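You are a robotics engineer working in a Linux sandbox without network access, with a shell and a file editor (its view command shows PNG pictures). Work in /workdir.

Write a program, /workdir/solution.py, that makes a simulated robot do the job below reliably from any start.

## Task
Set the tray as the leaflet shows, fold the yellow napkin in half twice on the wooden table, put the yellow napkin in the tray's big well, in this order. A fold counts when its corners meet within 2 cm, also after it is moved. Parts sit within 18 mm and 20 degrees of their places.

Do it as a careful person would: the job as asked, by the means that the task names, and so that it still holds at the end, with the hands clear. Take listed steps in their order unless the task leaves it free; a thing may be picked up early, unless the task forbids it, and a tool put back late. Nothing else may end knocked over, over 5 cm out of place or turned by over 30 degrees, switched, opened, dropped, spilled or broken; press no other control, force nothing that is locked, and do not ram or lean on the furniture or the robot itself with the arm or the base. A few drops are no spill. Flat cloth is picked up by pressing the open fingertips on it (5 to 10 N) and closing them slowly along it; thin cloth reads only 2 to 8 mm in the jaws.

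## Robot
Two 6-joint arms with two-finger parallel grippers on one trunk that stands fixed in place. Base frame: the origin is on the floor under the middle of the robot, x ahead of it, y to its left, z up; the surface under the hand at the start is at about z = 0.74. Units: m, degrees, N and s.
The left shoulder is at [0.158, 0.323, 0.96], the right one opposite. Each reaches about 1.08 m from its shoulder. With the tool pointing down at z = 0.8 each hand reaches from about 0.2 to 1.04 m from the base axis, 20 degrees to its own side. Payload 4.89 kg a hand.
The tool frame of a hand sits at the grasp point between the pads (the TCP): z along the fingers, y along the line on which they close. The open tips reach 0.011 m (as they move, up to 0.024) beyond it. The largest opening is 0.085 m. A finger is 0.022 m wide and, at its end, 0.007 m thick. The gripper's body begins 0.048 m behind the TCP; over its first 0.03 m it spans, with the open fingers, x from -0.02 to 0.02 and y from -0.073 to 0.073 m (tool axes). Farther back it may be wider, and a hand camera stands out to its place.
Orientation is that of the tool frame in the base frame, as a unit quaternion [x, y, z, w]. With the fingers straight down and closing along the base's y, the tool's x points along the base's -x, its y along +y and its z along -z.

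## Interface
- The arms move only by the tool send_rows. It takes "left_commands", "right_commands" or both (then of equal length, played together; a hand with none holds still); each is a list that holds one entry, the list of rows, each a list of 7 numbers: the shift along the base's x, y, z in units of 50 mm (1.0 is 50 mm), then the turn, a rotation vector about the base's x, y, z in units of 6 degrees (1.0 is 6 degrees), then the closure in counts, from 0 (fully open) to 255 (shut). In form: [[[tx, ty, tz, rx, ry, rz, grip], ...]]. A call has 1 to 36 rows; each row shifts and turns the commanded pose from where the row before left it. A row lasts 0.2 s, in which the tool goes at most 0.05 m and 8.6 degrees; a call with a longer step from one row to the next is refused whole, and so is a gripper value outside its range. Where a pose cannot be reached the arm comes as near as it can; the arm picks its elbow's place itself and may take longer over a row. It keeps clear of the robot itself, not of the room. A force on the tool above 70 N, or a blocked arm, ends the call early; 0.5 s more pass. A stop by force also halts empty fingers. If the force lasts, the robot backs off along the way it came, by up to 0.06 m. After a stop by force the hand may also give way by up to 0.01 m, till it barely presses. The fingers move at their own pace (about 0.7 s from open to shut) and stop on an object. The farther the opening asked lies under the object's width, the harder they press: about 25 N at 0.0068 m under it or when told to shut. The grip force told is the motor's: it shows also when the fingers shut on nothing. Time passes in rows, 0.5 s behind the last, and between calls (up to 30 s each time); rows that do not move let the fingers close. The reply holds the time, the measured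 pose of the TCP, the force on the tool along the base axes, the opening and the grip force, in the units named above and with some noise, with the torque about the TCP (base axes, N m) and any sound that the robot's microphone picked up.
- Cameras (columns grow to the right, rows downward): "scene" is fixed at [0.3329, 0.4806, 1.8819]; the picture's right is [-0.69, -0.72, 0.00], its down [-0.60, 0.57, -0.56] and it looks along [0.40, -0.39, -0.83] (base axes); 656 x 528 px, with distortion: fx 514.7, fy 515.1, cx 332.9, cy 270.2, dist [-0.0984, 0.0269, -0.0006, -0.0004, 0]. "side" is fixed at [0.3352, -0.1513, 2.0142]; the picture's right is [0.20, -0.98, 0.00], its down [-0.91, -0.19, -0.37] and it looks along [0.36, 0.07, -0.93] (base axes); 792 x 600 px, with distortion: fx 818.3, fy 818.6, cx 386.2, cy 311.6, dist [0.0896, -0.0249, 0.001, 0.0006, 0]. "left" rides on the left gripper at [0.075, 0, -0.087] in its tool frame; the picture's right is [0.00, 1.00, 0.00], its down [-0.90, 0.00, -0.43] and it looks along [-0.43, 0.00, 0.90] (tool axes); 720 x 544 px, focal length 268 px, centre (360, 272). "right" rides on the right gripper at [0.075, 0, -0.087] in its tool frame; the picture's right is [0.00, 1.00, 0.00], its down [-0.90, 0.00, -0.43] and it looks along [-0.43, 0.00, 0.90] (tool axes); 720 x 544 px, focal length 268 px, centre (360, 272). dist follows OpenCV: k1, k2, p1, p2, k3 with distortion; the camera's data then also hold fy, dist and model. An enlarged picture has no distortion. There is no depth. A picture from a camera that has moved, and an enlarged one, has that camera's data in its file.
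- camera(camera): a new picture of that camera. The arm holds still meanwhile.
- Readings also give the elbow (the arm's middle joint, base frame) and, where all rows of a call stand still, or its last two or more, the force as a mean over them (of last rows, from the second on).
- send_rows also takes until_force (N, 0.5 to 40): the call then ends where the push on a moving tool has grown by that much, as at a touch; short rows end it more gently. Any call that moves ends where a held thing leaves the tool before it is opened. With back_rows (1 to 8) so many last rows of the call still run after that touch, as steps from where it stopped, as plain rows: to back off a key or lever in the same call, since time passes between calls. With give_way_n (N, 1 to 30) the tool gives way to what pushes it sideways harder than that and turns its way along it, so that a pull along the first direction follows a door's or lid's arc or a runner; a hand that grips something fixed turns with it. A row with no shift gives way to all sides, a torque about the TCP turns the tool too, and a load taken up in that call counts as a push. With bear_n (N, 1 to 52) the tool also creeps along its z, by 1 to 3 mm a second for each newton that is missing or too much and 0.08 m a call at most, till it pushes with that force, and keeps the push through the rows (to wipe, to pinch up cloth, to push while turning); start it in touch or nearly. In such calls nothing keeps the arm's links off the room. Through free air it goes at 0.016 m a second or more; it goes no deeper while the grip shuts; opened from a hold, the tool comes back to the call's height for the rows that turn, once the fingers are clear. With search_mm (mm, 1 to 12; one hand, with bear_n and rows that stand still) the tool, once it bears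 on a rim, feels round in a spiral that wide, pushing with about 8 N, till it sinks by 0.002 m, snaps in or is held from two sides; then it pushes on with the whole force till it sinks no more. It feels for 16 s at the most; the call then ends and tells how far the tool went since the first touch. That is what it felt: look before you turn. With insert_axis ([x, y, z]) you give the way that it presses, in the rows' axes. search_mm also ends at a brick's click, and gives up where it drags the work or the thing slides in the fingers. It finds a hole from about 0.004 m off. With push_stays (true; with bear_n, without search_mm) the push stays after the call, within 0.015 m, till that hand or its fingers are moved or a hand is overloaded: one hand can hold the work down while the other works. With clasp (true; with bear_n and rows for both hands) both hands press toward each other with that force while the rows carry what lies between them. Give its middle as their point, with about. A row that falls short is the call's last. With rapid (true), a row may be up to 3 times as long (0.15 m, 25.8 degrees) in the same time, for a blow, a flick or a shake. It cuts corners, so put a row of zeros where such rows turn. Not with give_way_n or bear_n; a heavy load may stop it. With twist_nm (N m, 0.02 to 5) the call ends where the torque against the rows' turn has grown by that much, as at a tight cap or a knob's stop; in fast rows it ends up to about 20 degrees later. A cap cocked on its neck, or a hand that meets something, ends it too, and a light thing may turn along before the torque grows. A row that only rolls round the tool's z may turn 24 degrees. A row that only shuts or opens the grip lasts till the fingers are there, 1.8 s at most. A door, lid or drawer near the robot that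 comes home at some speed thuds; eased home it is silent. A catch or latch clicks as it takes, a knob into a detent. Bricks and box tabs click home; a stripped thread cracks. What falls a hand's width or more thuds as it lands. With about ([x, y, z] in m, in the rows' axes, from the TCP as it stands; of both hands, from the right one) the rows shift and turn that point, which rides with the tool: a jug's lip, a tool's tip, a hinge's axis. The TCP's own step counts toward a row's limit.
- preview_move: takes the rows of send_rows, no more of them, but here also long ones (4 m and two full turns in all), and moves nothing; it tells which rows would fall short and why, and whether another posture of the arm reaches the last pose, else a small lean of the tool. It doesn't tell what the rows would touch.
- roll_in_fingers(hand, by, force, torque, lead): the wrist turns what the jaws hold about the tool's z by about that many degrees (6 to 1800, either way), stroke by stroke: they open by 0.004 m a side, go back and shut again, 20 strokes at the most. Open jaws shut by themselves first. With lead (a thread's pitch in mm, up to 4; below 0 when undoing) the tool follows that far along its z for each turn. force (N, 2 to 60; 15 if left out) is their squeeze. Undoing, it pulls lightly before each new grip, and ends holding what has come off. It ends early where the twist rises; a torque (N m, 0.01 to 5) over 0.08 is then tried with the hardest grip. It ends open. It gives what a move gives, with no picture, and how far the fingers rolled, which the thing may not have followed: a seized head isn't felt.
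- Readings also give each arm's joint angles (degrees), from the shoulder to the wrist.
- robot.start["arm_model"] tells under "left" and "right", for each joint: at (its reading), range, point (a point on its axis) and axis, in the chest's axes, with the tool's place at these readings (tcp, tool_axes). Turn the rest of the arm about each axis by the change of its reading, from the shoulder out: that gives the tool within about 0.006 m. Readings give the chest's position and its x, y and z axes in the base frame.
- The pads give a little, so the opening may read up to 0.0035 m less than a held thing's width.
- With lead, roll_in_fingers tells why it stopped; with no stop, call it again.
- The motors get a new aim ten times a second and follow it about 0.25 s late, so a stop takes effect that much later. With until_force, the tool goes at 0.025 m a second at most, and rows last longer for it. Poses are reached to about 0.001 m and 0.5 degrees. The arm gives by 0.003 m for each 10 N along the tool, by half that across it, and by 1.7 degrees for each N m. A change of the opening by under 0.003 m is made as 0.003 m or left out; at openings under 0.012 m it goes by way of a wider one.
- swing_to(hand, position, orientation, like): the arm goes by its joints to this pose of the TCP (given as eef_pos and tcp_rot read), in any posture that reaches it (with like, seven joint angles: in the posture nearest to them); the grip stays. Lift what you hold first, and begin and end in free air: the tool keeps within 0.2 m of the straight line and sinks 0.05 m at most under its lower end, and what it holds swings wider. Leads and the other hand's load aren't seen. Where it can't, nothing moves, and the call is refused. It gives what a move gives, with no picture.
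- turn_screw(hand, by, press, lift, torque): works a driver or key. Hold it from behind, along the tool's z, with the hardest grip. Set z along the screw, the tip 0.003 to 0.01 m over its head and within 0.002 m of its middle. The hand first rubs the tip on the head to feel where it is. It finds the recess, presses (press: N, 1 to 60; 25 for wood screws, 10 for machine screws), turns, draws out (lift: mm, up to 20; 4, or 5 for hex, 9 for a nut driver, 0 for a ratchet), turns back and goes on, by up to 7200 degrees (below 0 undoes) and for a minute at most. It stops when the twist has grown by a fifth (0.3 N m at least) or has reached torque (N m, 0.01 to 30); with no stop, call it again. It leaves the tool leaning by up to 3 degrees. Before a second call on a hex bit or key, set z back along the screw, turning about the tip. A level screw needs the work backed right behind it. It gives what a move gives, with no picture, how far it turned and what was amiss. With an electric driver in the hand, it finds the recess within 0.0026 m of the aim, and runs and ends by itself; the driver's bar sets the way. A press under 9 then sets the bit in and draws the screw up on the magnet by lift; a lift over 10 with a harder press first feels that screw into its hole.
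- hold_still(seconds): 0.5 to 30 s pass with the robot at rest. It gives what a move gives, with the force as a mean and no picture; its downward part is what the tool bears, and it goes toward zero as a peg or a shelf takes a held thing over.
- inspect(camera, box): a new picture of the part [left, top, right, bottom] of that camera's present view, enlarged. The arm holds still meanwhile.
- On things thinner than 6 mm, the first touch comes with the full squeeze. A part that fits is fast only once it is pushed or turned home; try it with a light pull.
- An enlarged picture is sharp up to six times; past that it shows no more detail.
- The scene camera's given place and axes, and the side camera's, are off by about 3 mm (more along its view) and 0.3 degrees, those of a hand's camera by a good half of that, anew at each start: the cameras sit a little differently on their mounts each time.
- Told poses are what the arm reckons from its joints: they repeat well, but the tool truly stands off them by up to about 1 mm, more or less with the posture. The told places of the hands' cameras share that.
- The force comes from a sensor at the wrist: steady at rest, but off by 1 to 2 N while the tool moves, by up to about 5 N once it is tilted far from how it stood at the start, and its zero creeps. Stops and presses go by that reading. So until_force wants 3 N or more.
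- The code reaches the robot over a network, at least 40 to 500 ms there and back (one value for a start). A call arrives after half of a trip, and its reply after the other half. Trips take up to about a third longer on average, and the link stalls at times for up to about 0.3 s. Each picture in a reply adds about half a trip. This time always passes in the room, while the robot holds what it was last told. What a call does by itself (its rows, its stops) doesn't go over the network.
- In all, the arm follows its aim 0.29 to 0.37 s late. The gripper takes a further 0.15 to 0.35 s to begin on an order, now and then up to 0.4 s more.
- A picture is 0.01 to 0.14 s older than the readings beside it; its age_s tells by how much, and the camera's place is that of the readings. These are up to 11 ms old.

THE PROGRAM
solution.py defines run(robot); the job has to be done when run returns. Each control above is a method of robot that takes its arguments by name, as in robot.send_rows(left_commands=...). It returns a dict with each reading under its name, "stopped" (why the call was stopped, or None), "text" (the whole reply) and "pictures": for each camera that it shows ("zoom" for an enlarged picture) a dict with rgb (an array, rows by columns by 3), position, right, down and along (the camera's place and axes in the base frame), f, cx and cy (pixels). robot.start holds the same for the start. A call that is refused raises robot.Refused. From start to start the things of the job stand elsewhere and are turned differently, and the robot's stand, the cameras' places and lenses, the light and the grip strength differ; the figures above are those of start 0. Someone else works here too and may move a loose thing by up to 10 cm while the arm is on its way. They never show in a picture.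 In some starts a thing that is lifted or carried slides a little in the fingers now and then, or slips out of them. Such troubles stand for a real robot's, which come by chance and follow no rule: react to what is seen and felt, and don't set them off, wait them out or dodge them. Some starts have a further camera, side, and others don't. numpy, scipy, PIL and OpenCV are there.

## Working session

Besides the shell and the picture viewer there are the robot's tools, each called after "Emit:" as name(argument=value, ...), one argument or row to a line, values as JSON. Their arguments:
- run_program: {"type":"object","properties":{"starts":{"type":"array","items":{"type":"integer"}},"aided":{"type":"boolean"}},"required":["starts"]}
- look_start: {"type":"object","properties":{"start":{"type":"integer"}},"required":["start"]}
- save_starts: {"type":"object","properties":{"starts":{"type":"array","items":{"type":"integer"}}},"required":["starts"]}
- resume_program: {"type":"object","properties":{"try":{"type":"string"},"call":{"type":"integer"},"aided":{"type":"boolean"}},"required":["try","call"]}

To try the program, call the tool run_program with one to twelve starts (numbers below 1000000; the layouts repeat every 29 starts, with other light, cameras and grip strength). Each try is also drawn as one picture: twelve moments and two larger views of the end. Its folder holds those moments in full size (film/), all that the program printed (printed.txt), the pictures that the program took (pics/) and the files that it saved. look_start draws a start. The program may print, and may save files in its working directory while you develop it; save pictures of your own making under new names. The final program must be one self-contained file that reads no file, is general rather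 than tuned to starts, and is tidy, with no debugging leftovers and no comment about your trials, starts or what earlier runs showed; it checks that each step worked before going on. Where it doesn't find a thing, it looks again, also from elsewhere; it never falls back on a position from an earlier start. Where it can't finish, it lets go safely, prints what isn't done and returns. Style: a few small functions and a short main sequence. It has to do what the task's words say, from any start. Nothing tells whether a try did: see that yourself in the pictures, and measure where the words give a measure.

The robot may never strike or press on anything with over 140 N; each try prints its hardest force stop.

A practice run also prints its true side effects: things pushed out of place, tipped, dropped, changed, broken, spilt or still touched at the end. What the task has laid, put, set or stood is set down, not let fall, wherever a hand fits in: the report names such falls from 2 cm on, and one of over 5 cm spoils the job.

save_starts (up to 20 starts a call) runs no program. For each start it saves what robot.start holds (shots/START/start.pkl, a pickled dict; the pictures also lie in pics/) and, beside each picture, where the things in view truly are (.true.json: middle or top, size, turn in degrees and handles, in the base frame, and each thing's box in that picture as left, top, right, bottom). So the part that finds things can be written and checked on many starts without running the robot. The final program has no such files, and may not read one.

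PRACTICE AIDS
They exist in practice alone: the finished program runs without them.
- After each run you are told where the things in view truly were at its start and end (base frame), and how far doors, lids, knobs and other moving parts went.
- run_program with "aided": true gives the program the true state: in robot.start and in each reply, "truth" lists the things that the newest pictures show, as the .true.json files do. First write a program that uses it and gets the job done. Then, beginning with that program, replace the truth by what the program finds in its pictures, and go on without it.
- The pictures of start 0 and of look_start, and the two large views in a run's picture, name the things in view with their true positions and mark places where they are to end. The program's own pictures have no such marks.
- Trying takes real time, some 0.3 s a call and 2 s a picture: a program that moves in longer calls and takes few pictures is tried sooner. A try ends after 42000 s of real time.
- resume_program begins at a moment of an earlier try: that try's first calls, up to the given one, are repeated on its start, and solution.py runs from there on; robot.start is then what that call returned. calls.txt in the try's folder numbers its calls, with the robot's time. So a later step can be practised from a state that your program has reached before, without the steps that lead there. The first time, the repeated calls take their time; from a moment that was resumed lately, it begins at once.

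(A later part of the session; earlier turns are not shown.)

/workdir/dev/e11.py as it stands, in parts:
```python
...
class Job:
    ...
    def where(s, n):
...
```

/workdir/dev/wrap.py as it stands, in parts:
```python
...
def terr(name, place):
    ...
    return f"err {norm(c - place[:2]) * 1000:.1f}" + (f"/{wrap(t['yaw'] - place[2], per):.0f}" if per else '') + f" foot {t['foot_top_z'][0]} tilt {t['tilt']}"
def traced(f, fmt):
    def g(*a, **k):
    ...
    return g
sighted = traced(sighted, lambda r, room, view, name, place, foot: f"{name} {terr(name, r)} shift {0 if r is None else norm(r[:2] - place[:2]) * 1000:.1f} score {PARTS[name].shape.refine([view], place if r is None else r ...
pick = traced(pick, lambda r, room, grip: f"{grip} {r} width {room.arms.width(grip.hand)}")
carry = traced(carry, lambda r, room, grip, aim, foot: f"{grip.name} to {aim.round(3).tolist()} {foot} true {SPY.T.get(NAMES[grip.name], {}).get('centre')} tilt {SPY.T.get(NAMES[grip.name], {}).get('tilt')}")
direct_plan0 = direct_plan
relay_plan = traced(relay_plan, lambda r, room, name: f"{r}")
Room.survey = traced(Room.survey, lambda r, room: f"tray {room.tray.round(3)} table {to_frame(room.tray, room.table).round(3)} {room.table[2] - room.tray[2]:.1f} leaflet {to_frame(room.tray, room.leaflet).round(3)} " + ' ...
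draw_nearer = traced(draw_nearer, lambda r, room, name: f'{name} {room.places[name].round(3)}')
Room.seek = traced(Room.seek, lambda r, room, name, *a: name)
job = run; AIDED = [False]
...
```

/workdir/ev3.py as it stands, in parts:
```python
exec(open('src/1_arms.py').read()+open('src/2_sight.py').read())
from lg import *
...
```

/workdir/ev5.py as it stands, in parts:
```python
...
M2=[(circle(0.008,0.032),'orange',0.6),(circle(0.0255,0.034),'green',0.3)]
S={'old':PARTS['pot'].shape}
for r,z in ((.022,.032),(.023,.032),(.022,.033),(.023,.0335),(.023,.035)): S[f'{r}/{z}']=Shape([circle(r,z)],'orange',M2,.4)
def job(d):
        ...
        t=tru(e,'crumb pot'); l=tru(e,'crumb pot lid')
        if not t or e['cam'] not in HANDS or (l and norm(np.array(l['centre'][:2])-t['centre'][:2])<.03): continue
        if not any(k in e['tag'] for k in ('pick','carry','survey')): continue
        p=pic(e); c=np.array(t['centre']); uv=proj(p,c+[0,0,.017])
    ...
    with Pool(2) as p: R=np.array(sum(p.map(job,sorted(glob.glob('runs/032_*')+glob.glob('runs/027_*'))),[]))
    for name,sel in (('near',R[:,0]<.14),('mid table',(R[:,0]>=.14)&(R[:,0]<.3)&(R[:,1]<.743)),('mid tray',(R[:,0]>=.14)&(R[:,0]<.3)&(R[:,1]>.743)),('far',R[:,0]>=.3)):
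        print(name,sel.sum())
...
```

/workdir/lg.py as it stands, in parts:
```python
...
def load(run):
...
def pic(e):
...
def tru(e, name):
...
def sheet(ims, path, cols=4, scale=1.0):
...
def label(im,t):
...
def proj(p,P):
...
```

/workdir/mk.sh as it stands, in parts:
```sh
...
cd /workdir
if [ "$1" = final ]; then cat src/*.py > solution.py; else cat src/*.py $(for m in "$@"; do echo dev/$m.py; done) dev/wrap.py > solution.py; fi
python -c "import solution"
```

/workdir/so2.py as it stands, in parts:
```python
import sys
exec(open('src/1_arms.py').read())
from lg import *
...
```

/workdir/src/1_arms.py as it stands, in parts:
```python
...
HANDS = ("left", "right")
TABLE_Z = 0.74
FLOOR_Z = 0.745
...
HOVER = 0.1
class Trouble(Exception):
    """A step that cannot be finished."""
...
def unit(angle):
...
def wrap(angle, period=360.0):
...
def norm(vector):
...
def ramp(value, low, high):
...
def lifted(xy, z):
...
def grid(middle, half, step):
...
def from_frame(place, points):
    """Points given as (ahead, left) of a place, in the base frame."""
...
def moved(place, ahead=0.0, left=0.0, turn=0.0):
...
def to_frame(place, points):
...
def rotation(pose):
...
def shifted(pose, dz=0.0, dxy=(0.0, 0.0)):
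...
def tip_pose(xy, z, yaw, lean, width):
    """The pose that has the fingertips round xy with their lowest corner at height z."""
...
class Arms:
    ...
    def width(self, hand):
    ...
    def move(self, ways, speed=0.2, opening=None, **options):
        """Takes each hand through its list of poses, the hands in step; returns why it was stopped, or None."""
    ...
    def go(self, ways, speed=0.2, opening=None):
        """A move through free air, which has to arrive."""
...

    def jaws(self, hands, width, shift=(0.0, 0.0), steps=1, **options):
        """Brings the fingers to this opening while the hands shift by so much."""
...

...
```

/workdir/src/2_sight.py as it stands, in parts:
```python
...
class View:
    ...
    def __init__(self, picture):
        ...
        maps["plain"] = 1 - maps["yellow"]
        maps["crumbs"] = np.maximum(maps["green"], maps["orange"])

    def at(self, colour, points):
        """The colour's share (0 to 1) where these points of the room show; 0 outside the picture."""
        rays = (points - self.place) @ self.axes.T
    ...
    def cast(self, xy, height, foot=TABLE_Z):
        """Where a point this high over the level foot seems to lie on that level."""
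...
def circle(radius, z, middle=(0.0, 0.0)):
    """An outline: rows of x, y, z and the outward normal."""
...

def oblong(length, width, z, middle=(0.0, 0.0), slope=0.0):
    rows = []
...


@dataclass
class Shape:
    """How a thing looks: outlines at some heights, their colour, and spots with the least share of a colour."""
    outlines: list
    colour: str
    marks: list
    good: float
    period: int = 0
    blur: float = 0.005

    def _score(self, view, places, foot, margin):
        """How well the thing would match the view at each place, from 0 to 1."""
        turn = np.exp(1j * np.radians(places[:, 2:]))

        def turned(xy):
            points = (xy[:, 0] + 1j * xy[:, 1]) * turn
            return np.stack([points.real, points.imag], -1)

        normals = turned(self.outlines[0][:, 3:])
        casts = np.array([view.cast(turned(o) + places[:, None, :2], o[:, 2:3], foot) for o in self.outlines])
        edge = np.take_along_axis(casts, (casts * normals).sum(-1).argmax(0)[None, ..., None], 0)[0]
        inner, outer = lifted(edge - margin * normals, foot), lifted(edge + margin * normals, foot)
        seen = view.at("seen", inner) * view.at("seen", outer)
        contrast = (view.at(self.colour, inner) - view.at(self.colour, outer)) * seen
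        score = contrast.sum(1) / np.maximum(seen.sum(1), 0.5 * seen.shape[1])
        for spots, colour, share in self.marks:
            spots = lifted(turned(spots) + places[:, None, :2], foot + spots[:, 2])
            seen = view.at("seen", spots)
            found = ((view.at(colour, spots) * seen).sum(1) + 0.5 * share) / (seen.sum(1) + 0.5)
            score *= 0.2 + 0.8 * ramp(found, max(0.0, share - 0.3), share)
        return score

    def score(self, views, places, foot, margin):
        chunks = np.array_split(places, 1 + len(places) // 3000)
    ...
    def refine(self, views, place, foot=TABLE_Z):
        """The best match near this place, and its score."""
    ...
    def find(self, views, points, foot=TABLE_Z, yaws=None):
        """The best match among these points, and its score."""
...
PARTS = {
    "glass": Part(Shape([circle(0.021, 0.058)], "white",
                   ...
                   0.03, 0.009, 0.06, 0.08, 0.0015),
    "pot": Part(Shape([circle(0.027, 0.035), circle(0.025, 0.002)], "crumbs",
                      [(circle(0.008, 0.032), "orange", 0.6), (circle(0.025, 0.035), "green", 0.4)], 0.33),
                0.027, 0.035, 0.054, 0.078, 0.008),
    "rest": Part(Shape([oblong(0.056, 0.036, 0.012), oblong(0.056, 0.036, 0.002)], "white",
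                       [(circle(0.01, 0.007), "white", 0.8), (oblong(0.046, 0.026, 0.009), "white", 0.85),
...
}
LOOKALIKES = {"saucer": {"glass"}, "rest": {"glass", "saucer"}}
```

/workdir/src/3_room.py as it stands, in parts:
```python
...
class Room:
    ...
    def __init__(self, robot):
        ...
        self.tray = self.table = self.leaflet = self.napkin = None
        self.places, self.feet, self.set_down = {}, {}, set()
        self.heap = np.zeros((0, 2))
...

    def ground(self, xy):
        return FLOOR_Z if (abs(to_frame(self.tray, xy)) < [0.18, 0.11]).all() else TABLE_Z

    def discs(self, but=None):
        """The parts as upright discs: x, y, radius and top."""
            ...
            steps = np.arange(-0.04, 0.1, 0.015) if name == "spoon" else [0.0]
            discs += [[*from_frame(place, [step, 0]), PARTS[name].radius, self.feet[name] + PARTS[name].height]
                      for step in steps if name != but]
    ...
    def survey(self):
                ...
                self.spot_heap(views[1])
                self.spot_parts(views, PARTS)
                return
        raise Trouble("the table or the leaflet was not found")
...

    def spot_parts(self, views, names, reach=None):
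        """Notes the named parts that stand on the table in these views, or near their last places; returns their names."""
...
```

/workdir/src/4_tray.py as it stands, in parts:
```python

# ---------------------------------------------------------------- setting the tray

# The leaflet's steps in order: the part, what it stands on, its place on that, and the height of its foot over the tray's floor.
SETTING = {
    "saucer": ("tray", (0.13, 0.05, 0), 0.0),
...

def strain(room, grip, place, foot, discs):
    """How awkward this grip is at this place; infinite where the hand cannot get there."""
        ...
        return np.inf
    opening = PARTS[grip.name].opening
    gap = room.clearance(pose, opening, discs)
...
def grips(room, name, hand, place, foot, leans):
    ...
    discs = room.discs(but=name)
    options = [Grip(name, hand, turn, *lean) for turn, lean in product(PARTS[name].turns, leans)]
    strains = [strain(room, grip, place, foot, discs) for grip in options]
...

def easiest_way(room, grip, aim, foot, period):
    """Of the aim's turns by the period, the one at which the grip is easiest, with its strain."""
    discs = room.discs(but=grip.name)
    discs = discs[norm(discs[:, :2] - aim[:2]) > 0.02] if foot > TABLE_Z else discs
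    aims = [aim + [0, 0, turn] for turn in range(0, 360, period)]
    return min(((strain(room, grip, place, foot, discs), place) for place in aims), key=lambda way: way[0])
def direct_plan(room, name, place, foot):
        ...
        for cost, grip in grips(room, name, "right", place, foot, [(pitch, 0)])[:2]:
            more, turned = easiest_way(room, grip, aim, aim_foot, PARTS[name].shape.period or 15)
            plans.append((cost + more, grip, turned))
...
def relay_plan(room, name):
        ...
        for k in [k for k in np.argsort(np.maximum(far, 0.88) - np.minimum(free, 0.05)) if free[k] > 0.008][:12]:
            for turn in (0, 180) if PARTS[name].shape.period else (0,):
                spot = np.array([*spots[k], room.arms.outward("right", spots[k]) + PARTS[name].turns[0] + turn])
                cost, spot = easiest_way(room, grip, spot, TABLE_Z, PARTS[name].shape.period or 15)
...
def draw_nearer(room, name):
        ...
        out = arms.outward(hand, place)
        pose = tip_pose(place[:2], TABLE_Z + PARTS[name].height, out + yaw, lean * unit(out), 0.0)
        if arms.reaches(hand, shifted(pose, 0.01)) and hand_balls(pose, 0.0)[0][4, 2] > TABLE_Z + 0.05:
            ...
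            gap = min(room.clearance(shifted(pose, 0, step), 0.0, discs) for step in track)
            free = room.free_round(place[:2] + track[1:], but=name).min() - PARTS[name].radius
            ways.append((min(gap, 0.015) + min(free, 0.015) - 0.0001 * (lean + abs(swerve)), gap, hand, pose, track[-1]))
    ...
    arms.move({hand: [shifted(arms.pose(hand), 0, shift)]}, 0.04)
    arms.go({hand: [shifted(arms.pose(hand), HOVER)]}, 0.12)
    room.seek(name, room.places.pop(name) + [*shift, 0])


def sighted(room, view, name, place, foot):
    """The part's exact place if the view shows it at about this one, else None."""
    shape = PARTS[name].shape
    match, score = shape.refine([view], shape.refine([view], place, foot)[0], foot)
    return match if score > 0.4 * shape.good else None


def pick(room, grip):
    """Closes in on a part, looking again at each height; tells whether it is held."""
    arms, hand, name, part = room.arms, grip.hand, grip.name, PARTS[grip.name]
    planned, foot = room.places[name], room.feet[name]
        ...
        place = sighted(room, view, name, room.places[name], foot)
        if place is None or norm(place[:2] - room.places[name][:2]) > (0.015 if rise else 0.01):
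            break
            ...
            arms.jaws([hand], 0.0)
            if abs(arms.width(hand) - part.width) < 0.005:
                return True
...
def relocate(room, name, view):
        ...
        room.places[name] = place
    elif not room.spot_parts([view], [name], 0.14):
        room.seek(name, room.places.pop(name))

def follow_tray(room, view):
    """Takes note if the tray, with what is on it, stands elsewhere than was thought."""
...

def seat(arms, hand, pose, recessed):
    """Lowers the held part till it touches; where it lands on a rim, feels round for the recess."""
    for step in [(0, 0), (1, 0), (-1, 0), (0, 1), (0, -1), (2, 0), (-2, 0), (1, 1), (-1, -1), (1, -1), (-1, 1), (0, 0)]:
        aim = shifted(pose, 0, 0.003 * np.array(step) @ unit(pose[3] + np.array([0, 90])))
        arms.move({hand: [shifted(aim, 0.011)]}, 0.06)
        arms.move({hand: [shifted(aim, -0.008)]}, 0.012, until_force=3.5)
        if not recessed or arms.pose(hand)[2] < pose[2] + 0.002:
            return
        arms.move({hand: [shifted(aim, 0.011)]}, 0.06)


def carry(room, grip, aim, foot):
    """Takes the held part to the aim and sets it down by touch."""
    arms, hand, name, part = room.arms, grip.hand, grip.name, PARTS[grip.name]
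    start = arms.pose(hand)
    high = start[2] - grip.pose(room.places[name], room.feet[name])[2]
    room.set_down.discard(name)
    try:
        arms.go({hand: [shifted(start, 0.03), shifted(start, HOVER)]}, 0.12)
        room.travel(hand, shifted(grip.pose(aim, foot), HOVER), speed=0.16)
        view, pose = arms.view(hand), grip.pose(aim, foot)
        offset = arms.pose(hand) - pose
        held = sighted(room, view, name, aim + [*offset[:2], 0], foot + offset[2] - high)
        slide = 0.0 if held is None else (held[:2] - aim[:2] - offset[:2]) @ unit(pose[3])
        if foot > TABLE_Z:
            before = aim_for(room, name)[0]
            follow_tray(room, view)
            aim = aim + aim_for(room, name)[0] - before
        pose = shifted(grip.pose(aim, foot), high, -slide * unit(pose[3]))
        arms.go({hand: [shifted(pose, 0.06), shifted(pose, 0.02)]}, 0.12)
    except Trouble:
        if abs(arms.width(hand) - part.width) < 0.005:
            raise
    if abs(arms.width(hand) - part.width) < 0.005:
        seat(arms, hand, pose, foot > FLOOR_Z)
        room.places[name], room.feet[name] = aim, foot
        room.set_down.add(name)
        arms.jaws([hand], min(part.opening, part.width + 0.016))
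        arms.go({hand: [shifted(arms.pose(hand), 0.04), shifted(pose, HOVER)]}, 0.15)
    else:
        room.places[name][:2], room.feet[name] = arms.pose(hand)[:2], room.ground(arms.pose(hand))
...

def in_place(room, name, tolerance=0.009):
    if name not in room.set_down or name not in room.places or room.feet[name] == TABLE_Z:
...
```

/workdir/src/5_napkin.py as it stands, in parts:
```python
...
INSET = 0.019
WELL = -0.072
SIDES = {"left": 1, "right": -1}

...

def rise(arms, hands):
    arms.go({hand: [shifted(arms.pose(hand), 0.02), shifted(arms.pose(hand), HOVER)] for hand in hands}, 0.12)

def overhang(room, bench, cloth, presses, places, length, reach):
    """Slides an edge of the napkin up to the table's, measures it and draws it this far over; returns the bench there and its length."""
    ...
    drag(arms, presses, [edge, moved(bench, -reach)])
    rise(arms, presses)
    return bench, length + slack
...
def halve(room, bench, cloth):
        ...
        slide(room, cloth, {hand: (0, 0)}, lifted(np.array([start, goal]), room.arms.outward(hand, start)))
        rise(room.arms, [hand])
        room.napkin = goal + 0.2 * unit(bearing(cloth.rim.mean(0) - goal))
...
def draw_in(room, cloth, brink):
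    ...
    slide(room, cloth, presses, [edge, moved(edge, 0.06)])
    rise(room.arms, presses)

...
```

```bash
cd /workdir; python - <<'E'
s=open('ev5.py').read()
a,b=s.index("for r,z in"),s.index("def job")
s=s[:a]+'''O=PARTS['pot'].shape.outlines
M3=[(circle(0.008,0.032),'orange',0.6),(circle(0.018,0.032),'orange',0.95),(circle(0.025,0.035),'green',0.4)]
S['marks']=Shape(O,'crumbs',M3,.3)
S['glaze']=Shape(O,'glaze',M,.3)
S['glaze+o']=Shape(O,'glazeo',M,.3)
S['glaze m3']=Shape(O,'glaze',M3,.3)
S['glaze+o m3']=Shape(O,'glazeo',M3,.3)
_V=View
def View(p):
    v=_V(p); m=v.maps; L=np.log(cv2.GaussianBlur(p['rgb'].astype(np.float32),(0,0),.7)[...,0]+4); w=np.median(L[m['wood']>.9])
    m['glaze']=np.maximum(m['green'],(1-m['wood'])*(1-m['blue'])*(1-m['orange'])*ramp(L-w,-.3,-.55)); m['glazeo']=np.maximum(m['glaze'],m['orange']); return v
'''+s[b:]
s=s.replace("if not any(k in e['tag'] for k in ('pick','carry','survey')): continue","if not any(k in e['tag'] for k in ('pick','carry','survey')) or (l and l['foot_top_z'][0]>.8): continue")
open('ev5.py','w').write(s)
E
time python ev5.py
```

```text
near 36
   old            err 3.3 p90 6.7 max 8.4 bias -2.4 score 0.57 p10 0.32 min 0.23
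   marks          err 3.4 p90 6.7 max 8.8 bias -2.5 score 0.43 p10 0.07 min 0.05
   glaze          err 3.6 p90 6.1 max 8.1 bias -3.0 score 0.65 p10 0.44 min 0.19
   glaze+o        err 3.5 p90 6.0 max 8.1 bias -2.5 score 0.63 p10 0.43 min 0.19
   glaze m3       err 3.6 p90 5.9 max 8.1 bias -2.9 score 0.49 p10 0.09 min 0.05
   glaze+o m3     err 3.4 p90 5.9 max 8.1 bias -2.7 score 0.46 p10 0.09 min 0.05
mid table 53
   old            err 2.4 p90 5.1 max 6.2 bias -1.9 score 0.63 p10 0.48 min 0.34
   marks          err 2.4 p90 4.7 max 5.4 bias -1.9 score 0.58 p10 0.41 min 0.11
   glaze          err 2.4 p90 4.3 max 5.3 bias -1.7 score 0.74 p10 0.63 min 0.54
   glaze+o        err 2.4 p90 4.3 max 5.3 bias -1.7 score 0.74 p10 0.63 min 0.54
   glaze m3       err 2.4 p90 4.6 max 5.3 bias -1.7 score 0.69 p10 0.47 min 0.13
   glaze+o m3     err 2.4 p90 4.6 max 5.3 bias -1.7 score 0.69 p10 0.47 min 0.13
mid tray 32
   old            err 4.5 p90 9.5 max 13.1 bias -2.3 score 0.51 p10 0.03 min 0.01
   marks          err 3.0 p90 4.2 max 11.3 bias -0.9 score 0.45 p10 0.00 min 0.00
   glaze          err 4.9 p90 10.9 max 12.3 bias -2.9 score 0.51 p10 0.03 min 0.02
   glaze+o        err 6.1 p90 12.0 max 13.0 bias -4.5 score 0.45 p10 0.03 min 0.03
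   glaze m3       err 3.2 p90 6.5 max 10.4 bias -1.8 score 0.47 p10 0.00 min 0.00
   glaze+o m3     err 4.0 p90 10.7 max 12.5 bias -2.2 score 0.40 p10 0.00 min 0.00
far 22
   old            err 2.4 p90 3.7 max 6.6 bias -0.3 score 0.63 p10 0.42 min 0.34
   marks          err 2.4 p90 3.7 max 6.6 bias -0.3 score 0.62 p10 0.41 min 0.34
   glaze          err 2.4 p90 3.9 max 7.8 bias -0.2 score 0.87 p10 0.75 min 0.72
   glaze+o        err 2.4 p90 3.9 max 7.8 bias -0.2 score 0.87 p10 0.75 min 0.72
   glaze m3       err 2.4 p90 3.9 max 7.5 bias -0.3 score 0.84 p10 0.74 min 0.42
   glaze+o m3     err 2.4 p90 3.9 max 7.5 bias -0.3 score 0.84 p10 0.74 min 0.42
real	0m8.829s
user	0m16.365s
sys	0m0.534s
```

```bash
cd /workdir; python - <<'E'
s=open('ev5.py').read()
a,b=s.index("S['marks']"),s.index("_V=View")
s=s[:a]+'''for col in ('crumbs','glazeo'):
  for rb in (.027,):
    for z,r in ((None,0),(.031,.016),(.029,.016),(.031,.013)):
      S[f'{col} {z} {r}']=Shape([circle(.027,.035),circle(rb,0.0)],col,M+([(circle(r,z),'orange',.9)] if z else []),.3)
'''+s[b:]
s=s.replace("{k:14}","{k:20}").replace("if not t or e['cam']","if not t or 'set_tray' == e['tag'].split('<')[0] or e['cam']")
s=s.replace("(R[:,0]<.3)&(R[:,1]>.743))","(R[:,0]<.3)&(R[:,1]>.743)&(R[:,4]>.08))")
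open('ev5.py','w').write(s)
E
time python ev5.py
```

```text
near 36
   old                  err 3.3 p90 6.7 max 8.4 bias -2.4 score 0.57 p10 0.32 min 0.23
   crumbs None 0        err 3.9 p90 8.4 max 12.3 bias -2.4 score 0.44 p10 0.22 min 0.19
   crumbs 0.031 0.016   err 3.5 p90 7.7 max 9.3 bias -2.3 score 0.39 p10 0.13 min 0.07
   crumbs 0.029 0.016   err 3.1 p90 6.8 max 8.4 bias -1.7 score 0.40 p10 0.09 min 0.05
   crumbs 0.031 0.013   err 3.6 p90 7.9 max 10.4 bias -2.2 score 0.44 p10 0.23 min 0.19
   glazeo None 0        err 3.2 p90 7.1 max 8.7 bias -1.8 score 0.57 p10 0.25 min 0.20
   glazeo 0.031 0.016   err 3.1 p90 7.2 max 9.3 bias -1.9 score 0.49 p10 0.14 min 0.08
   glazeo 0.029 0.016   err 2.8 p90 6.2 max 7.5 bias -1.3 score 0.52 p10 0.10 min 0.07
   glazeo 0.031 0.013   err 3.1 p90 6.8 max 8.4 bias -1.8 score 0.57 p10 0.26 min 0.20
mid table 53
   old                  err 2.4 p90 5.1 max 6.2 bias -1.9 score 0.63 p10 0.48 min 0.34
   crumbs None 0        err 2.5 p90 5.0 max 5.6 bias -1.7 score 0.52 p10 0.40 min 0.23
   crumbs 0.031 0.016   err 2.5 p90 4.6 max 5.4 bias -1.7 score 0.51 p10 0.37 min 0.09
   crumbs 0.029 0.016   err 2.4 p90 4.5 max 5.4 bias -1.6 score 0.51 p10 0.36 min 0.09
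   crumbs 0.031 0.013   err 2.5 p90 5.0 max 5.6 bias -1.7 score 0.51 p10 0.37 min 0.09
   glazeo None 0        err 2.1 p90 4.1 max 5.1 bias -1.0 score 0.63 p10 0.47 min 0.28
   glazeo 0.031 0.016   err 2.2 p90 4.1 max 5.1 bias -1.1 score 0.61 p10 0.45 min 0.15
   glazeo 0.029 0.016   err 2.1 p90 4.0 max 5.1 bias -1.0 score 0.61 p10 0.45 min 0.15
   glazeo 0.031 0.013   err 2.1 p90 4.1 max 5.1 bias -1.0 score 0.62 p10 0.45 min 0.15
mid tray 26
   old                  err 3.6 p90 8.9 max 11.4 bias -2.2 score 0.62 p10 0.45 min 0.11
   crumbs None 0        err 4.0 p90 5.9 max 11.3 bias -2.3 score 0.46 p10 0.35 min 0.04
   crumbs 0.031 0.016   err 3.8 p90 5.4 max 9.8 bias -2.0 score 0.44 p10 0.35 min 0.01
   crumbs 0.029 0.016   err 3.7 p90 5.4 max 9.8 bias -1.8 score 0.40 p10 0.21 min 0.01
   crumbs 0.031 0.013   err 4.0 p90 5.9 max 9.8 bias -2.2 score 0.45 p10 0.35 min 0.01
   glazeo None 0        err 4.9 p90 7.6 max 9.3 bias -4.0 score 0.45 p10 0.33 min 0.06
   glazeo 0.031 0.016   err 4.1 p90 6.1 max 9.3 bias -2.7 score 0.41 p10 0.23 min 0.01
   glazeo 0.029 0.016   err 4.0 p90 6.1 max 9.3 bias -2.3 score 0.37 p10 0.13 min 0.01
   glazeo 0.031 0.013   err 4.9 p90 7.6 max 9.6 bias -4.0 score 0.44 p10 0.33 min 0.01
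far 22
   old                  err 2.4 p90 3.7 max 6.6 bias -0.3 score 0.63 p10 0.42 min 0.34
   crumbs None 0        err 2.4 p90 4.4 max 6.2 bias -0.1 score 0.57 p10 0.38 min 0.32
   crumbs 0.031 0.016   err 2.4 p90 4.4 max 6.2 bias -0.1 score 0.57 p10 0.38 min 0.32
   crumbs 0.029 0.016   err 2.4 p90 4.4 max 6.2 bias -0.1 score 0.57 p10 0.38 min 0.32
   crumbs 0.031 0.013   err 2.4 p90 4.4 max 6.2 bias -0.1 score 0.57 p10 0.38 min 0.32
   glazeo None 0        err 2.3 p90 4.3 max 5.9 bias 0.4 score 0.80 p10 0.65 min 0.64
   glazeo 0.031 0.016   err 2.3 p90 4.3 max 5.9 bias 0.4 score 0.80 p10 0.65 min 0.64
   glazeo 0.029 0.016   err 2.3 p90 4.3 max 5.9 bias 0.4 score 0.80 p10 0.65 min 0.64
   glazeo 0.031 0.013   err 2.3 p90 4.3 max 5.9 bias 0.4 score 0.80 p10 0.65 min 0.64
real	0m10.990s
user	0m20.499s
sys	0m0.452s
```

```bash
cd /workdir; python - <<'E'
s=open('ev5.py').read()
a,b=s.index("for col in"),s.index("_V=View")
s=s[:a]+'''S['disc']=Shape([circle(.022,.032)],'orange',M2,.4)
'''+s[b:]
s=s.replace("    for name,sel in","    S.update(a=0,b=0,c=0); R=np.c_[R,*(np.where(c[:,None],R[:,5:8],R[:,2:5]) for c in (R[:,7]>R[:,4],R[:,7]>.55,R[:,7]>.65))]\n    for name,sel in")
open('ev5.py','w').write(s)
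E
time python ev5.py
```

```text
near 36
   old                  err 3.3 p90 6.7 max 8.4 bias -2.4 score 0.57 p10 0.32 min 0.23
   disc                 err 4.2 p90 11.4 max 14.4 bias -3.5 score 0.50 p10 0.28 min 0.15
   a                    err 3.3 p90 6.3 max 14.4 bias -2.7 score 0.62 p10 0.37 min 0.32
   b                    err 3.0 p90 6.3 max 8.4 bias -2.3 score 0.59 p10 0.35 min 0.23
   c                    err 3.0 p90 6.3 max 8.4 bias -2.4 score 0.60 p10 0.35 min 0.23
mid table 53
   old                  err 2.4 p90 5.1 max 6.2 bias -1.9 score 0.63 p10 0.48 min 0.34
   disc                 err 2.3 p90 3.0 max 9.8 bias -1.4 score 0.75 p10 0.55 min 0.10
   a                    err 2.1 p90 4.1 max 6.2 bias -1.3 score 0.79 p10 0.66 min 0.51
   b                    err 2.0 p90 3.1 max 6.2 bias -1.2 score 0.78 p10 0.60 min 0.51
   c                    err 2.1 p90 4.3 max 6.2 bias -1.4 score 0.79 p10 0.66 min 0.51
mid tray 26
   old                  err 3.6 p90 8.9 max 11.4 bias -2.2 score 0.62 p10 0.45 min 0.11
   disc                 err 2.3 p90 3.0 max 11.0 bias -0.7 score 0.69 p10 0.56 min 0.04
   a                    err 2.8 p90 3.8 max 11.3 bias -1.5 score 0.74 p10 0.61 min 0.11
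   b                    err 2.4 p90 3.0 max 11.3 bias -1.0 score 0.71 p10 0.60 min 0.11
   c                    err 3.2 p90 7.6 max 11.3 bias -2.1 score 0.70 p10 0.45 min 0.11
far 22
   old                  err 2.4 p90 3.7 max 6.6 bias -0.3 score 0.63 p10 0.42 min 0.34
   disc                 err 2.4 p90 4.1 max 5.3 bias -0.1 score 0.94 p10 0.80 min 0.63
   a                    err 2.4 p90 4.1 max 5.3 bias -0.3 score 0.94 p10 0.80 min 0.76
   b                    err 2.4 p90 4.1 max 5.3 bias -0.1 score 0.94 p10 0.80 min 0.63
   c                    err 2.4 p90 4.1 max 5.3 bias -0.3 score 0.94 p10 0.80 min 0.76
real	0m6.106s
user	0m11.332s
sys	0m0.428s
```

```bash
cd /workdir; cat > ev6.py <<'E'
from ol import *
import glob
from multiprocessing import Pool
sh=PARTS['rest'].shape
def job(d):
    out=[]
    for e in load(d):
        t=tru(e,'spoon rest'); s=tru(e,'red sundae spoon')
        if not t or e['cam'] not in HANDS or t['tilt'] not in (0,180) or t['foot_top_z'][0]>.75 or (s and norm(np.array(s['centre'][:2])-t['centre'][:2])<.05): continue
        p=pic(e); c=np.array(t['centre']); uv=proj(p,c); dist=norm(c-p['position'])
        if not(200<uv[0]<520 and 100<uv[1]<290) or not .17<dist<.45: continue
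        v=View(p); foot=t['foot_top_z'][0]; m,sc=sh.refine([v],np.array([*c[:2],t['yaw']]),foot)
        if sc<.6: continue
        L=np.log(cv2.GaussianBlur(p['rgb'].astype(np.float32),(0,0),.7)[...,1]+4); v.maps['l']=L
        g=np.stack(np.meshgrid(np.linspace(-.018,.018,13),np.arange(-.014,.0141,.001)),-1)
        prof=v.at('l',lifted(from_frame(m,g),foot+.012)).mean(1)
        bh=cv2.morphologyEx(L,cv2.MORPH_BLACKHAT,np.ones((7,7))); v.maps['b']=bh
        pb=v.at('b',lifted(from_frame(m,g),foot+.012)).mean(1)
        out.append([t['tilt'],dist,np.ptp(prof),pb.max(),pb[2:-2].max()])
    return out
if __name__=='__main__':
    with Pool(2) as p: R=np.array(sum(p.map(job,sorted(glob.glob('runs/032_*')+glob.glob('runs/02[67]_*'))),[]))
    for tilt in (0,180):
        for lo,hi in ((.17,.29),(.29,.45)):
            r=R[(R[:,0]==tilt)&(R[:,1]>lo)&(R[:,1]<=hi)]; print(tilt,lo,len(r),*[np.percentile(r[:,k],[0,5,50,100]).round(3) for k in (2,3,4)] if len(r) else '')
E
python ev6.py; python - <<'E'
from lg import *
ims=[]
for run,name,ns in (('032_start8','crumb pot lid',(149,151,164,174)),('026_start2','spoon rest',None),('032_start2','spoon rest',(89,103,105))):
    L=load('runs/'+run); k=0
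    for e in L:
        t=tru(e,name)
        if not t or t['tilt']<60 or (ns and e['n'] not in ns) or e['cam'] not in ('left','right'): continue
        p=pic(e); u,v=proj(p,t['centre']).astype(int); d=np.linalg.norm(np.array(t['centre'])-p['position']); r=int(.055*268/d)
        if not (r<u<720-r and r<v<544-r) or k>=4: continue
        k+=1; ims.append(label(cv2.resize(p['rgb'][v-r:v+r,u-r:u+r],(200,200),interpolation=cv2.INTER_CUBIC),f"{e['n']} {d:.2f}"))
sheet(ims,'pics/a.png',6,1)
E
```

```text
0 0.17 146 [0.198 0.231 0.397 0.921] [0.096 0.113 0.191 0.654] [0.096 0.113 0.191 0.654]
0 0.29 32 [0.11  0.12  0.19  0.371] [0.081 0.084 0.118 0.193] [0.081 0.084 0.118 0.193]
180 0.17 6 [0.013 0.015 0.027 0.088] [0.012 0.012 0.015 0.02 ] [0.008 0.009 0.011 0.015]
180 0.29 0
```

View /workdir/pics/a.png

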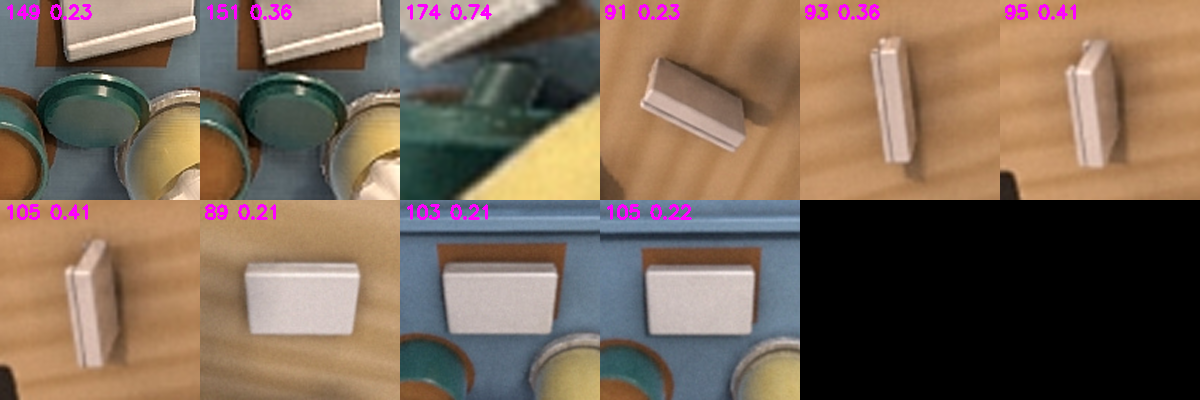

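```bash
cd /workdir; cp -r src src_032; cat > edit1.py <<'E'
def sub(p, old, new):
    s=open(p).read(); assert s.count(old)==1,(p,old,s.count(old)); open(p,'w').write(s.replace(old,new))
def between(p, a, b, new):
    s=open(p).read(); i=s.index(a); j=s.index(b,i) if b else len(s); open(p,'w').write(s[:i]+new+s[j:])
E
python - <<'E'
from edit1 import *
p='src/2_sight.py'
sub(p,'''        maps["crumbs"] = np.maximum(maps["green"], maps["orange"])
''','''        maps["crumbs"] = np.maximum(maps["green"], maps["orange"])
        creases = cv2.GaussianBlur(cv2.morphologyEx(light, cv2.MORPH_BLACKHAT, np.ones((7, 7))), (0, 0), 1.5)
        maps["smooth"] = ramp(cv2.dilate(creases, np.ones((3, 3))), 0.06, 0.04)
''')
sub(p,'''def oblong(length''','''def tilted_circle(radius, z, tilt):
    outline = circle(radius, z)
    outline[:, [0, 2]] = [0, z] + outline[:, :1] * unit(tilt)
    return outline


def oblong(length''')
between(p,'@dataclass\nclass Part:','TRAY = ','''@dataclass
class Part:
    """A part of the set as it lies: its look (and another for close, slanting views), its size, and how the fingers take it."""
    shape: Shape
    radius: float
    height: float
    width: float
    opening: float
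    tips: float
    turns: tuple = tuple(range(0, 360, 15))
    ahead: float = 0.0
    close: Shape = None


''')
between(p,'    "pot": Part(','    "rest": Part(','''    "pot": Part(Shape([circle(0.022, 0.032)], "orange",
                      [(circle(0.008, 0.032), "orange", 0.6), (circle(0.0255, 0.034), "green", 0.3)], 0.55),
                0.027, 0.035, 0.054, 0.078, 0.008,
                close=Shape([circle(0.027, 0.035), circle(0.025, 0.002)], "crumbs",
                            [(circle(0.008, 0.032), "orange", 0.6), (circle(0.025, 0.035), "green", 0.4)], 0.33)),
''')
between(p,'LOOKALIKES',None,'''# How a part may lie after a fall: the rest upturned or on its edge, the lid on its knob.
TOPPLED = {
    "rest": [Part(Shape(PARTS["rest"].shape.outlines, "white",
                        [*PARTS["rest"].shape.marks, (oblong(0.03, 0.021, 0.012), "smooth", 0.95)], 0.65, 180),
                  0.032, 0.013, 0.056, 0.076, 0.003, (90, -90)),
             Part(Shape([oblong(0.056, 0.013, 0.035), oblong(0.056, 0.013, 0.002)], "white",
                        [(oblong(0.044, 0.004, 0.036), "white", 0.9), (oblong(0.068, 0.026, 0.018), "plain", 0.8)], 0.65, 180),
                  0.029, 0.036, 0.056, 0.076, 0.008, (90, -90))],
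    "lid": [Part(Shape([tilted_circle(0.027, 0.019, 39)], "green", [(tilted_circle(0.012, 0.022, 39), "green", 0.8)], 0.55, 360),
                 0.027, 0.038, 0.054, 0.076, 0.006, (0, 180))],
}
LOOKALIKES = {"saucer": {"glass"}, "rest": {"glass", "saucer"}}
# The leaflet's steps in order: the part, what it stands on, its place on that, and the height of its foot over the tray's floor.
SETTING = {
    "saucer": ("tray", (0.13, 0.05, 0), 0.0),
    "glass": ("saucer", (0, 0, 0), 0.004),
    "pot": ("tray", (0.13, -0.05, 0), 0.0),
    "rest": ("tray", (0.067, 0, 90), 0.0),
    "lid": ("pot", (0, 0, 0), 0.029),
    "spoon": ("rest", (0, 0.01, -90), 0.009),
}
WELL = -0.072
''')
sub('src/5_napkin.py','WELL = -0.072\n','')
p='src/3_room.py'
sub(p,"self.places, self.feet, self.set_down = {}, {}, set()","self.parts, self.places, self.feet, self.set_down = dict(PARTS), {}, {}, set()")
between(p,'    def ground(self','    def discs','''    def ground(self, points, name=None):
        """The height of the table or the tray at these points, or of what the named part is to stand on."""
        levels = np.where((abs(to_frame(self.tray, points)) < [0.18, 0.11]).all(-1), FLOOR_Z, TABLE_Z)
        if name and SETTING[name][0] in self.set_down:
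            support, _, rise = SETTING[name]
            levels = np.where(norm(points - self.places[support][:2]) < 0.022, FLOOR_Z + rise, levels)
        return levels

''')
sub(p,"PARTS[name].radius, self.feet[name] + PARTS[name].height]","self.parts[name].radius, self.feet[name] + self.parts[name].height]")
sub(p,"                self.spot_parts(views, PARTS)\n","                for name in PARTS:\n                    self.spot(name, views, self.spots(0.005))\n")
between(p,'    def spot_parts',None,'''    def spot(self, name, views, points, toppled=False):
        """Notes at which of these points the views show a part, and how it lies; tells whether they do."""
        matches, points = [], points[self.from_leaflet(lifted(points, TABLE_Z)) > 0]
        levels = self.ground(points, name)
        for view, foot in product(views, np.unique(levels)):
            clear = levels == foot
            for other in LOOKALIKES.get(name, set()) & set(self.places):
                clear &= norm(points - view.cast(self.places[other][:2], 0.8 * PARTS[other].height)) > 0.03
            for part in [PARTS[name], *TOPPLED.get(name, [])] if toppled else [self.parts[name]]:
                place, score = part.shape.find([view], points[clear], foot)
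                if score > part.shape.good:
                    worth = score + 0.03 * len(part.shape.marks) - norm(place[:2] - view.place[:2])
                    matches.append((worth, part, place))
        if matches:
            _, self.parts[name], self.places[name] = max(matches, key=lambda match: match[0])
            self.feet[name] = float(self.ground(self.places[name][:2], name))
        return bool(matches)

    def seek(self, name, last=None):
        """Looks for a part round its last place and then all over the table; a second, closer look has to confirm it."""
        self.set_down.discard(name)
        aims = [] if last is None else [last[:2]]
        aims += [from_frame(self.table, aim) for aim in ((0.15, 0.3), (0.4, 0.4), (0.2, 0), (0.12, 0.5), (0.25, -0.3), (0.3, 0.2))]
        for aim in aims:
            self.places.pop(name, None)
            if self.spot(name, [self.look(aim, 0.36)], self.spots(0.005), True):
                place = self.places.pop(name)
                if self.spot(name, [self.look(place[:2], 0.24)], grid(place, 0.024, 0.003), True):
                    return
        raise Trouble(f"the {name} was not found")
''')
p='src/4_tray.py'
between(p,"# The leaflet's steps in order",'def strain','''@dataclass
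class Grip:
    """How a hand holds a part: its yaw against the part's, and its lean ahead and aside."""
    name: str
    part: Part
    hand: str
    turn: float
    pitch: float
    roll: float = 0.0

    def pose(self, place, foot):
        yaw = place[2] + self.turn
        return tip_pose(from_frame(place, [self.part.ahead, 0]), foot + self.part.tips, yaw,
                        self.pitch * unit(yaw) + self.roll * unit(yaw + 90), self.part.width)

    def holds(self, arms):
        return abs(arms.width(self.hand) - self.part.width) < 0.005


def toppled(room, name):
    return room.parts[name] is not PARTS[name]


def aim_for(room, name):
    """The place and foot height that the leaflet gives a part; a toppled one first goes into the empty well."""
    if toppled(room, name):
        return moved(room.tray, WELL, 0.03, 120 - room.parts[name].turns[0]), FLOOR_Z
    support, (ahead, left, turn), rise = SETTING[name]
    origin = room.tray if support == "tray" else np.array([*room.places[support][:2], room.tray[2]])
    return moved(origin, ahead, left, turn), FLOOR_Z + rise


''')
s=open(p).read()
s=s.replace("# ---------------------------------------------------------------- setting the tray\n\n\n@","# ---------------------------------------------------------------- setting the tray\n\n@")
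s=s.replace("opening = PARTS[grip.name].opening","opening = grip.part.opening")
s=s.replace("Grip(name, hand, turn, *lean) for turn, lean in product(PARTS[name].turns, leans)","Grip(name, room.parts[name], hand, turn, *lean) for turn, lean in product(room.parts[name].turns, leans)")
s=s.replace('''def easiest_way(room, grip, aim, foot, period):
    """Of the aim's turns by the period, the one at which the grip is easiest, with its strain."""''','''def easiest_way(room, grip, aim, foot):
    """Of the aim's turns that look alike, the one at which the grip is easiest, with its strain."""''')
s=s.replace("for turn in range(0, 360, period)]","for turn in range(0, 360, grip.part.shape.period or 15)]")
s=s.replace(", PARTS[name].shape.period or 15)",")")
s=s.replace("if PARTS[name].shape.period else (0,)","if grip.part.shape.period else (0,)").replace("+ PARTS[name].turns[0] + turn","+ grip.part.turns[0] + turn")
s=s.replace("TABLE_Z + PARTS[name].height, out","TABLE_Z + room.parts[name].height, out").replace("- PARTS[name].radius","- room.parts[name].radius")
s=s.replace("room.seek(name, room.places.pop(name) + [*shift, 0])","room.seek(name, place[:2] + shift)")
s=s.replace("grip.name, PARTS[grip.name]","grip.name, grip.part")
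s=s.replace("abs(arms.width(hand) - part.width) < 0.005","grip.holds(arms)")
s=s.replace("> (0.015 if rise else 0.01):","> (0.015 if rise else 0.01 + 0.15 * part.height):")
open(p,'w').write(s)
between(p,'def sighted','def pick','''def sighted(room, view, name, place, foot):
    """The part's exact place if the view shows it at about this one, else None."""
    for shape in filter(None, (room.parts[name].shape, room.parts[name].close)):
        match, score = shape.refine([view], shape.refine([view], place, foot)[0], foot)
        if score > shape.good:
            break
    return match if score > 0.4 * shape.good else None


''')
between(p,'    elif not room.spot_parts','def follow_tray','''    elif room.spot(name, [view], grid(room.places[name], 0.14, 0.004)):
        room.set_down.discard(name)
    else:
        room.seek(name, room.places[name])


''')
between(p,'def seat','def in_place','''def seat(arms, hand, pose, recessed):
    """Lowers the held part till it touches; where it lands on a rim, feels round for the recess."""
    steps = [(0, 0), (1, 0), (-1, 0), (0, 1), (0, -1), (2, 0), (-2, 0), (1, 1), (-1, -1), (1, -1), (-1, 1), (3, 0), (-3, 0), (0, 0)]
    for step in steps:
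        aim = shifted(pose, 0, 0.003 * np.array(step) @ unit(pose[3] + np.array([0, 90])))
        arms.move({hand: [np.array([*arms.pose(hand)[:2], pose[2] + 0.011, *pose[3:]]), shifted(aim, 0.011)]}, 0.06)
        arms.move({hand: [shifted(aim, -0.008)]}, 0.012, until_force=3.5)
        if not recessed or arms.pose(hand)[2] < pose[2] + 0.002:
            return


def carry(room, grip, aim, foot):
    """Takes the held part to the aim and sets it down by touch."""
    arms, hand, name = room.arms, grip.hand, grip.name
    start = arms.pose(hand)
    high = start[2] - grip.pose(room.places[name], room.feet[name])[2]
    room.set_down.discard(name)
    arms.go({hand: [shifted(start, 0.03), shifted(start, HOVER)]}, 0.12)
    room.travel(hand, shifted(grip.pose(aim, foot), HOVER), speed=0.16)
    view, pose = arms.view(hand), grip.pose(aim, foot)
    offset = arms.pose(hand) - pose
    held = sighted(room, view, name, aim + [*offset[:2], 0], foot + offset[2] - high)
    slide = 0.0 if held is None else (held[:2] - aim[:2] - offset[:2]) @ unit(pose[3])
    if foot > TABLE_Z:
        before = aim_for(room, name)[0]
        follow_tray(room, view)
        aim = aim + aim_for(room, name)[0] - before
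    pose = shifted(grip.pose(aim, foot), high, -slide * unit(pose[3]))
    arms.go({hand: [shifted(pose, 0.06), shifted(pose, 0.02)]}, 0.12)
    seat(arms, hand, pose, foot > FLOOR_Z)
    if not grip.holds(arms):
        raise Trouble(f"the {name} has slipped out")
    room.places[name], room.feet[name] = aim, foot
    room.set_down.add(name)
    arms.jaws([hand], min(grip.part.opening, grip.part.width + 0.016))
    arms.go({hand: [shifted(arms.pose(hand), 0.04), shifted(pose, HOVER)]}, 0.15)
    relocate(room, name, arms.view(hand))


def tip_over(room, grip):
    """Lifts a toppled part, gives it a quarter turn between the fingers' line and sets it down again."""
    arms, hand, name = room.arms, grip.hand, grip.name
    start, middle = arms.pose(hand), lifted(room.places[name][:2], room.feet[name] + grip.part.height / 2)
    held, poses = rotation(start).inv().apply(middle - start[:3]), []
    for pitch in np.linspace(grip.pitch, 35, 5):
        pose = np.array([0, 0, 0, start[3], *(pitch * unit(start[3]))])
        poses.append(pose + [*(lifted(middle[:2], FLOOR_Z + 0.045) - rotation(pose).apply(held)), 0, 0, 0])
    arms.go({hand: poses}, 0.08)
    arms.move({hand: [shifted(poses[-1], -0.042)]}, 0.015, until_force=3.5)
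    arms.jaws([hand], grip.part.opening, steps=4)
    rise(arms, [hand])
    room.seek(name, middle)


''')
between(p,'def in_place',None,'''def in_place(room, name, tolerance):
    if name not in room.set_down or room.feet[name] == TABLE_Z or toppled(room, name):
        return False
    miss, period = room.places[name] - aim_for(room, name)[0], PARTS[name].shape.period
    return norm(miss[:2]) < tolerance and (not period or abs(wrap(miss[2], period)) < 1000 * tolerance)


def bring(room, name):
    """Takes a part to its place on the tray, or a step nearer to it if it cannot go there in one move."""
    part, place, (aim, foot) = room.parts[name], room.places[name], aim_for(room, name)
    turn = min(part.turns, key=lambda turn: abs(wrap(place[2] + turn - aim[2] - part.turns[0])))
    if toppled(room, name) and norm(place[:2] - aim[:2]) < 0.03 and abs(wrap(place[2] - aim[2], part.shape.period)) < 20:
        grip = Grip(name, part, "right", turn, -62)
        if pick(room, grip):
            tip_over(room, grip)
        return
    cost, grip, aim = direct_plan(room, name, place, room.feet[name])
    if cost > 75:
        (grip, aim), foot = relay_plan(room, name), TABLE_Z
    if grip is None:
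        draw_nearer(room, name)
    elif pick(room, grip):
        carry(room, grip, aim, foot)


def look_over(room):
    """Notes where the tray and the topmost parts on it truly are."""
    view = room.look(from_frame(room.tray, [0.08, 0]), 0.25, "right")
    follow_tray(room, view)
    for name in sorted(room.set_down - {SETTING[top][0] for top in room.set_down}):
        relocate(room, name, view)


def set_part(room, name):
    """Goes on with a part till it is seen in its place; after a mishap, leaves it to be taken up anew."""
    for _ in range(6):
        if name not in room.places:
            room.seek(name)
        try:
            bring(room, name)
        except Trouble as trouble:
            print("Trying again:", trouble)
            low = min(HANDS, key=lambda hand: room.arms.pose(hand)[2])
            last = room.arms.pose(low)
            room.let_go()
            room.seek(name, last)
            return
        if in_place(room, name, 0.009):
            return


def set_tray(room):
    """Sets, in the leaflet's order, the parts that are not in their places, and looks the tray over after each."""
    for _ in range(14):
        if room.set_down:
            look_over(room)
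        astray = [name for name in SETTING if not in_place(room, name, 0.014)]
        if not astray:
            return
        set_part(room, astray[0])
    raise Trouble(f"the {astray[0]} could not be brought to its place")
''')
# rise() is shared
s=open('src/5_napkin.py').read(); a,b=s.index('def rise('),s.index('def overhang(')
s=s[:a]+s[b:]; s=s.replace("rise(arms, presses)","arms.rise(presses)").replace("rise(room.arms, [hand])","room.arms.rise([hand])").replace("rise(room.arms, presses)","room.arms.rise(presses)"); open('src/5_napkin.py','w').write(s)
sub(p,"    rise(arms, [hand])\n","    arms.rise([hand])\n")
sub('src/1_arms.py',"    def jaws(self","""    def rise(self, hands):
        self.go({hand: [shifted(self.pose(hand), 0.02), shifted(self.pose(hand), HOVER)] for hand in hands}, 0.12)

    def jaws(self""")
sub(p,"    arms.go({hand: [shifted(arms.pose(hand), HOVER)]}, 0.12)\n","    arms.rise([hand])\n")
s=open('dev/wrap.py').read()
s=s.replace("PARTS[name].shape.refine([view], place if r is None else r, foot)[1]","room.parts[name].shape.refine([view], place if r is None else r, foot)[1]")
s=s.replace('f"{grip} {r} width','f"{gs(grip)} {r} width').replace('''lambda r, room, name: f"{r}")''','''lambda r, room, name: f"{gs(r[0])} {r[1]}")''')
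s=s.replace("def traced(f, fmt):","gs = lambda g: g and f'{g.name} {g.hand} {g.turn} {g.pitch} {g.roll}'\ndef traced(f, fmt):")
s=s.replace("lambda r, room, name, *a: name)","lambda r, room, name, *a: f'{name} state {[p is room.parts[name] for p in [PARTS[name], *TOPPLED.get(name, [])]].index(True)} foot {room.feet[name]} {terr(name, room.places[name])}')")
open('dev/wrap.py','w').write(s)
E
./mk.sh; grep -n 'PARTS\[' src/4_tray.py src/3_room.py | cut -c1-150; grep -n 'ground(' src/*.py | cut -c1-140
```

```text
src/4_tray.py:25:    return room.parts[name] is not PARTS[name]
src/4_tray.py:237:    miss, period = room.places[name] - aim_for(room, name)[0], PARTS[name].shape.period
src/3_room.py:156:                clear &= norm(points - view.cast(self.places[other][:2], 0.8 * PARTS[other].height)) > 0.03
src/3_room.py:157:            for part in [PARTS[name], *TOPPLED.get(name, [])] if toppled else [self.parts[name]]:
src/3_room.py:19:    def ground(self, points, name=None):
src/3_room.py:152:        levels = self.ground(points, name)
src/3_room.py:164:            self.feet[name] = float(self.ground(self.places[name][:2], name))
src/5_napkin.py:349:        if tried > 2 and room.ground(room.napkin) > TABLE_Z:
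```

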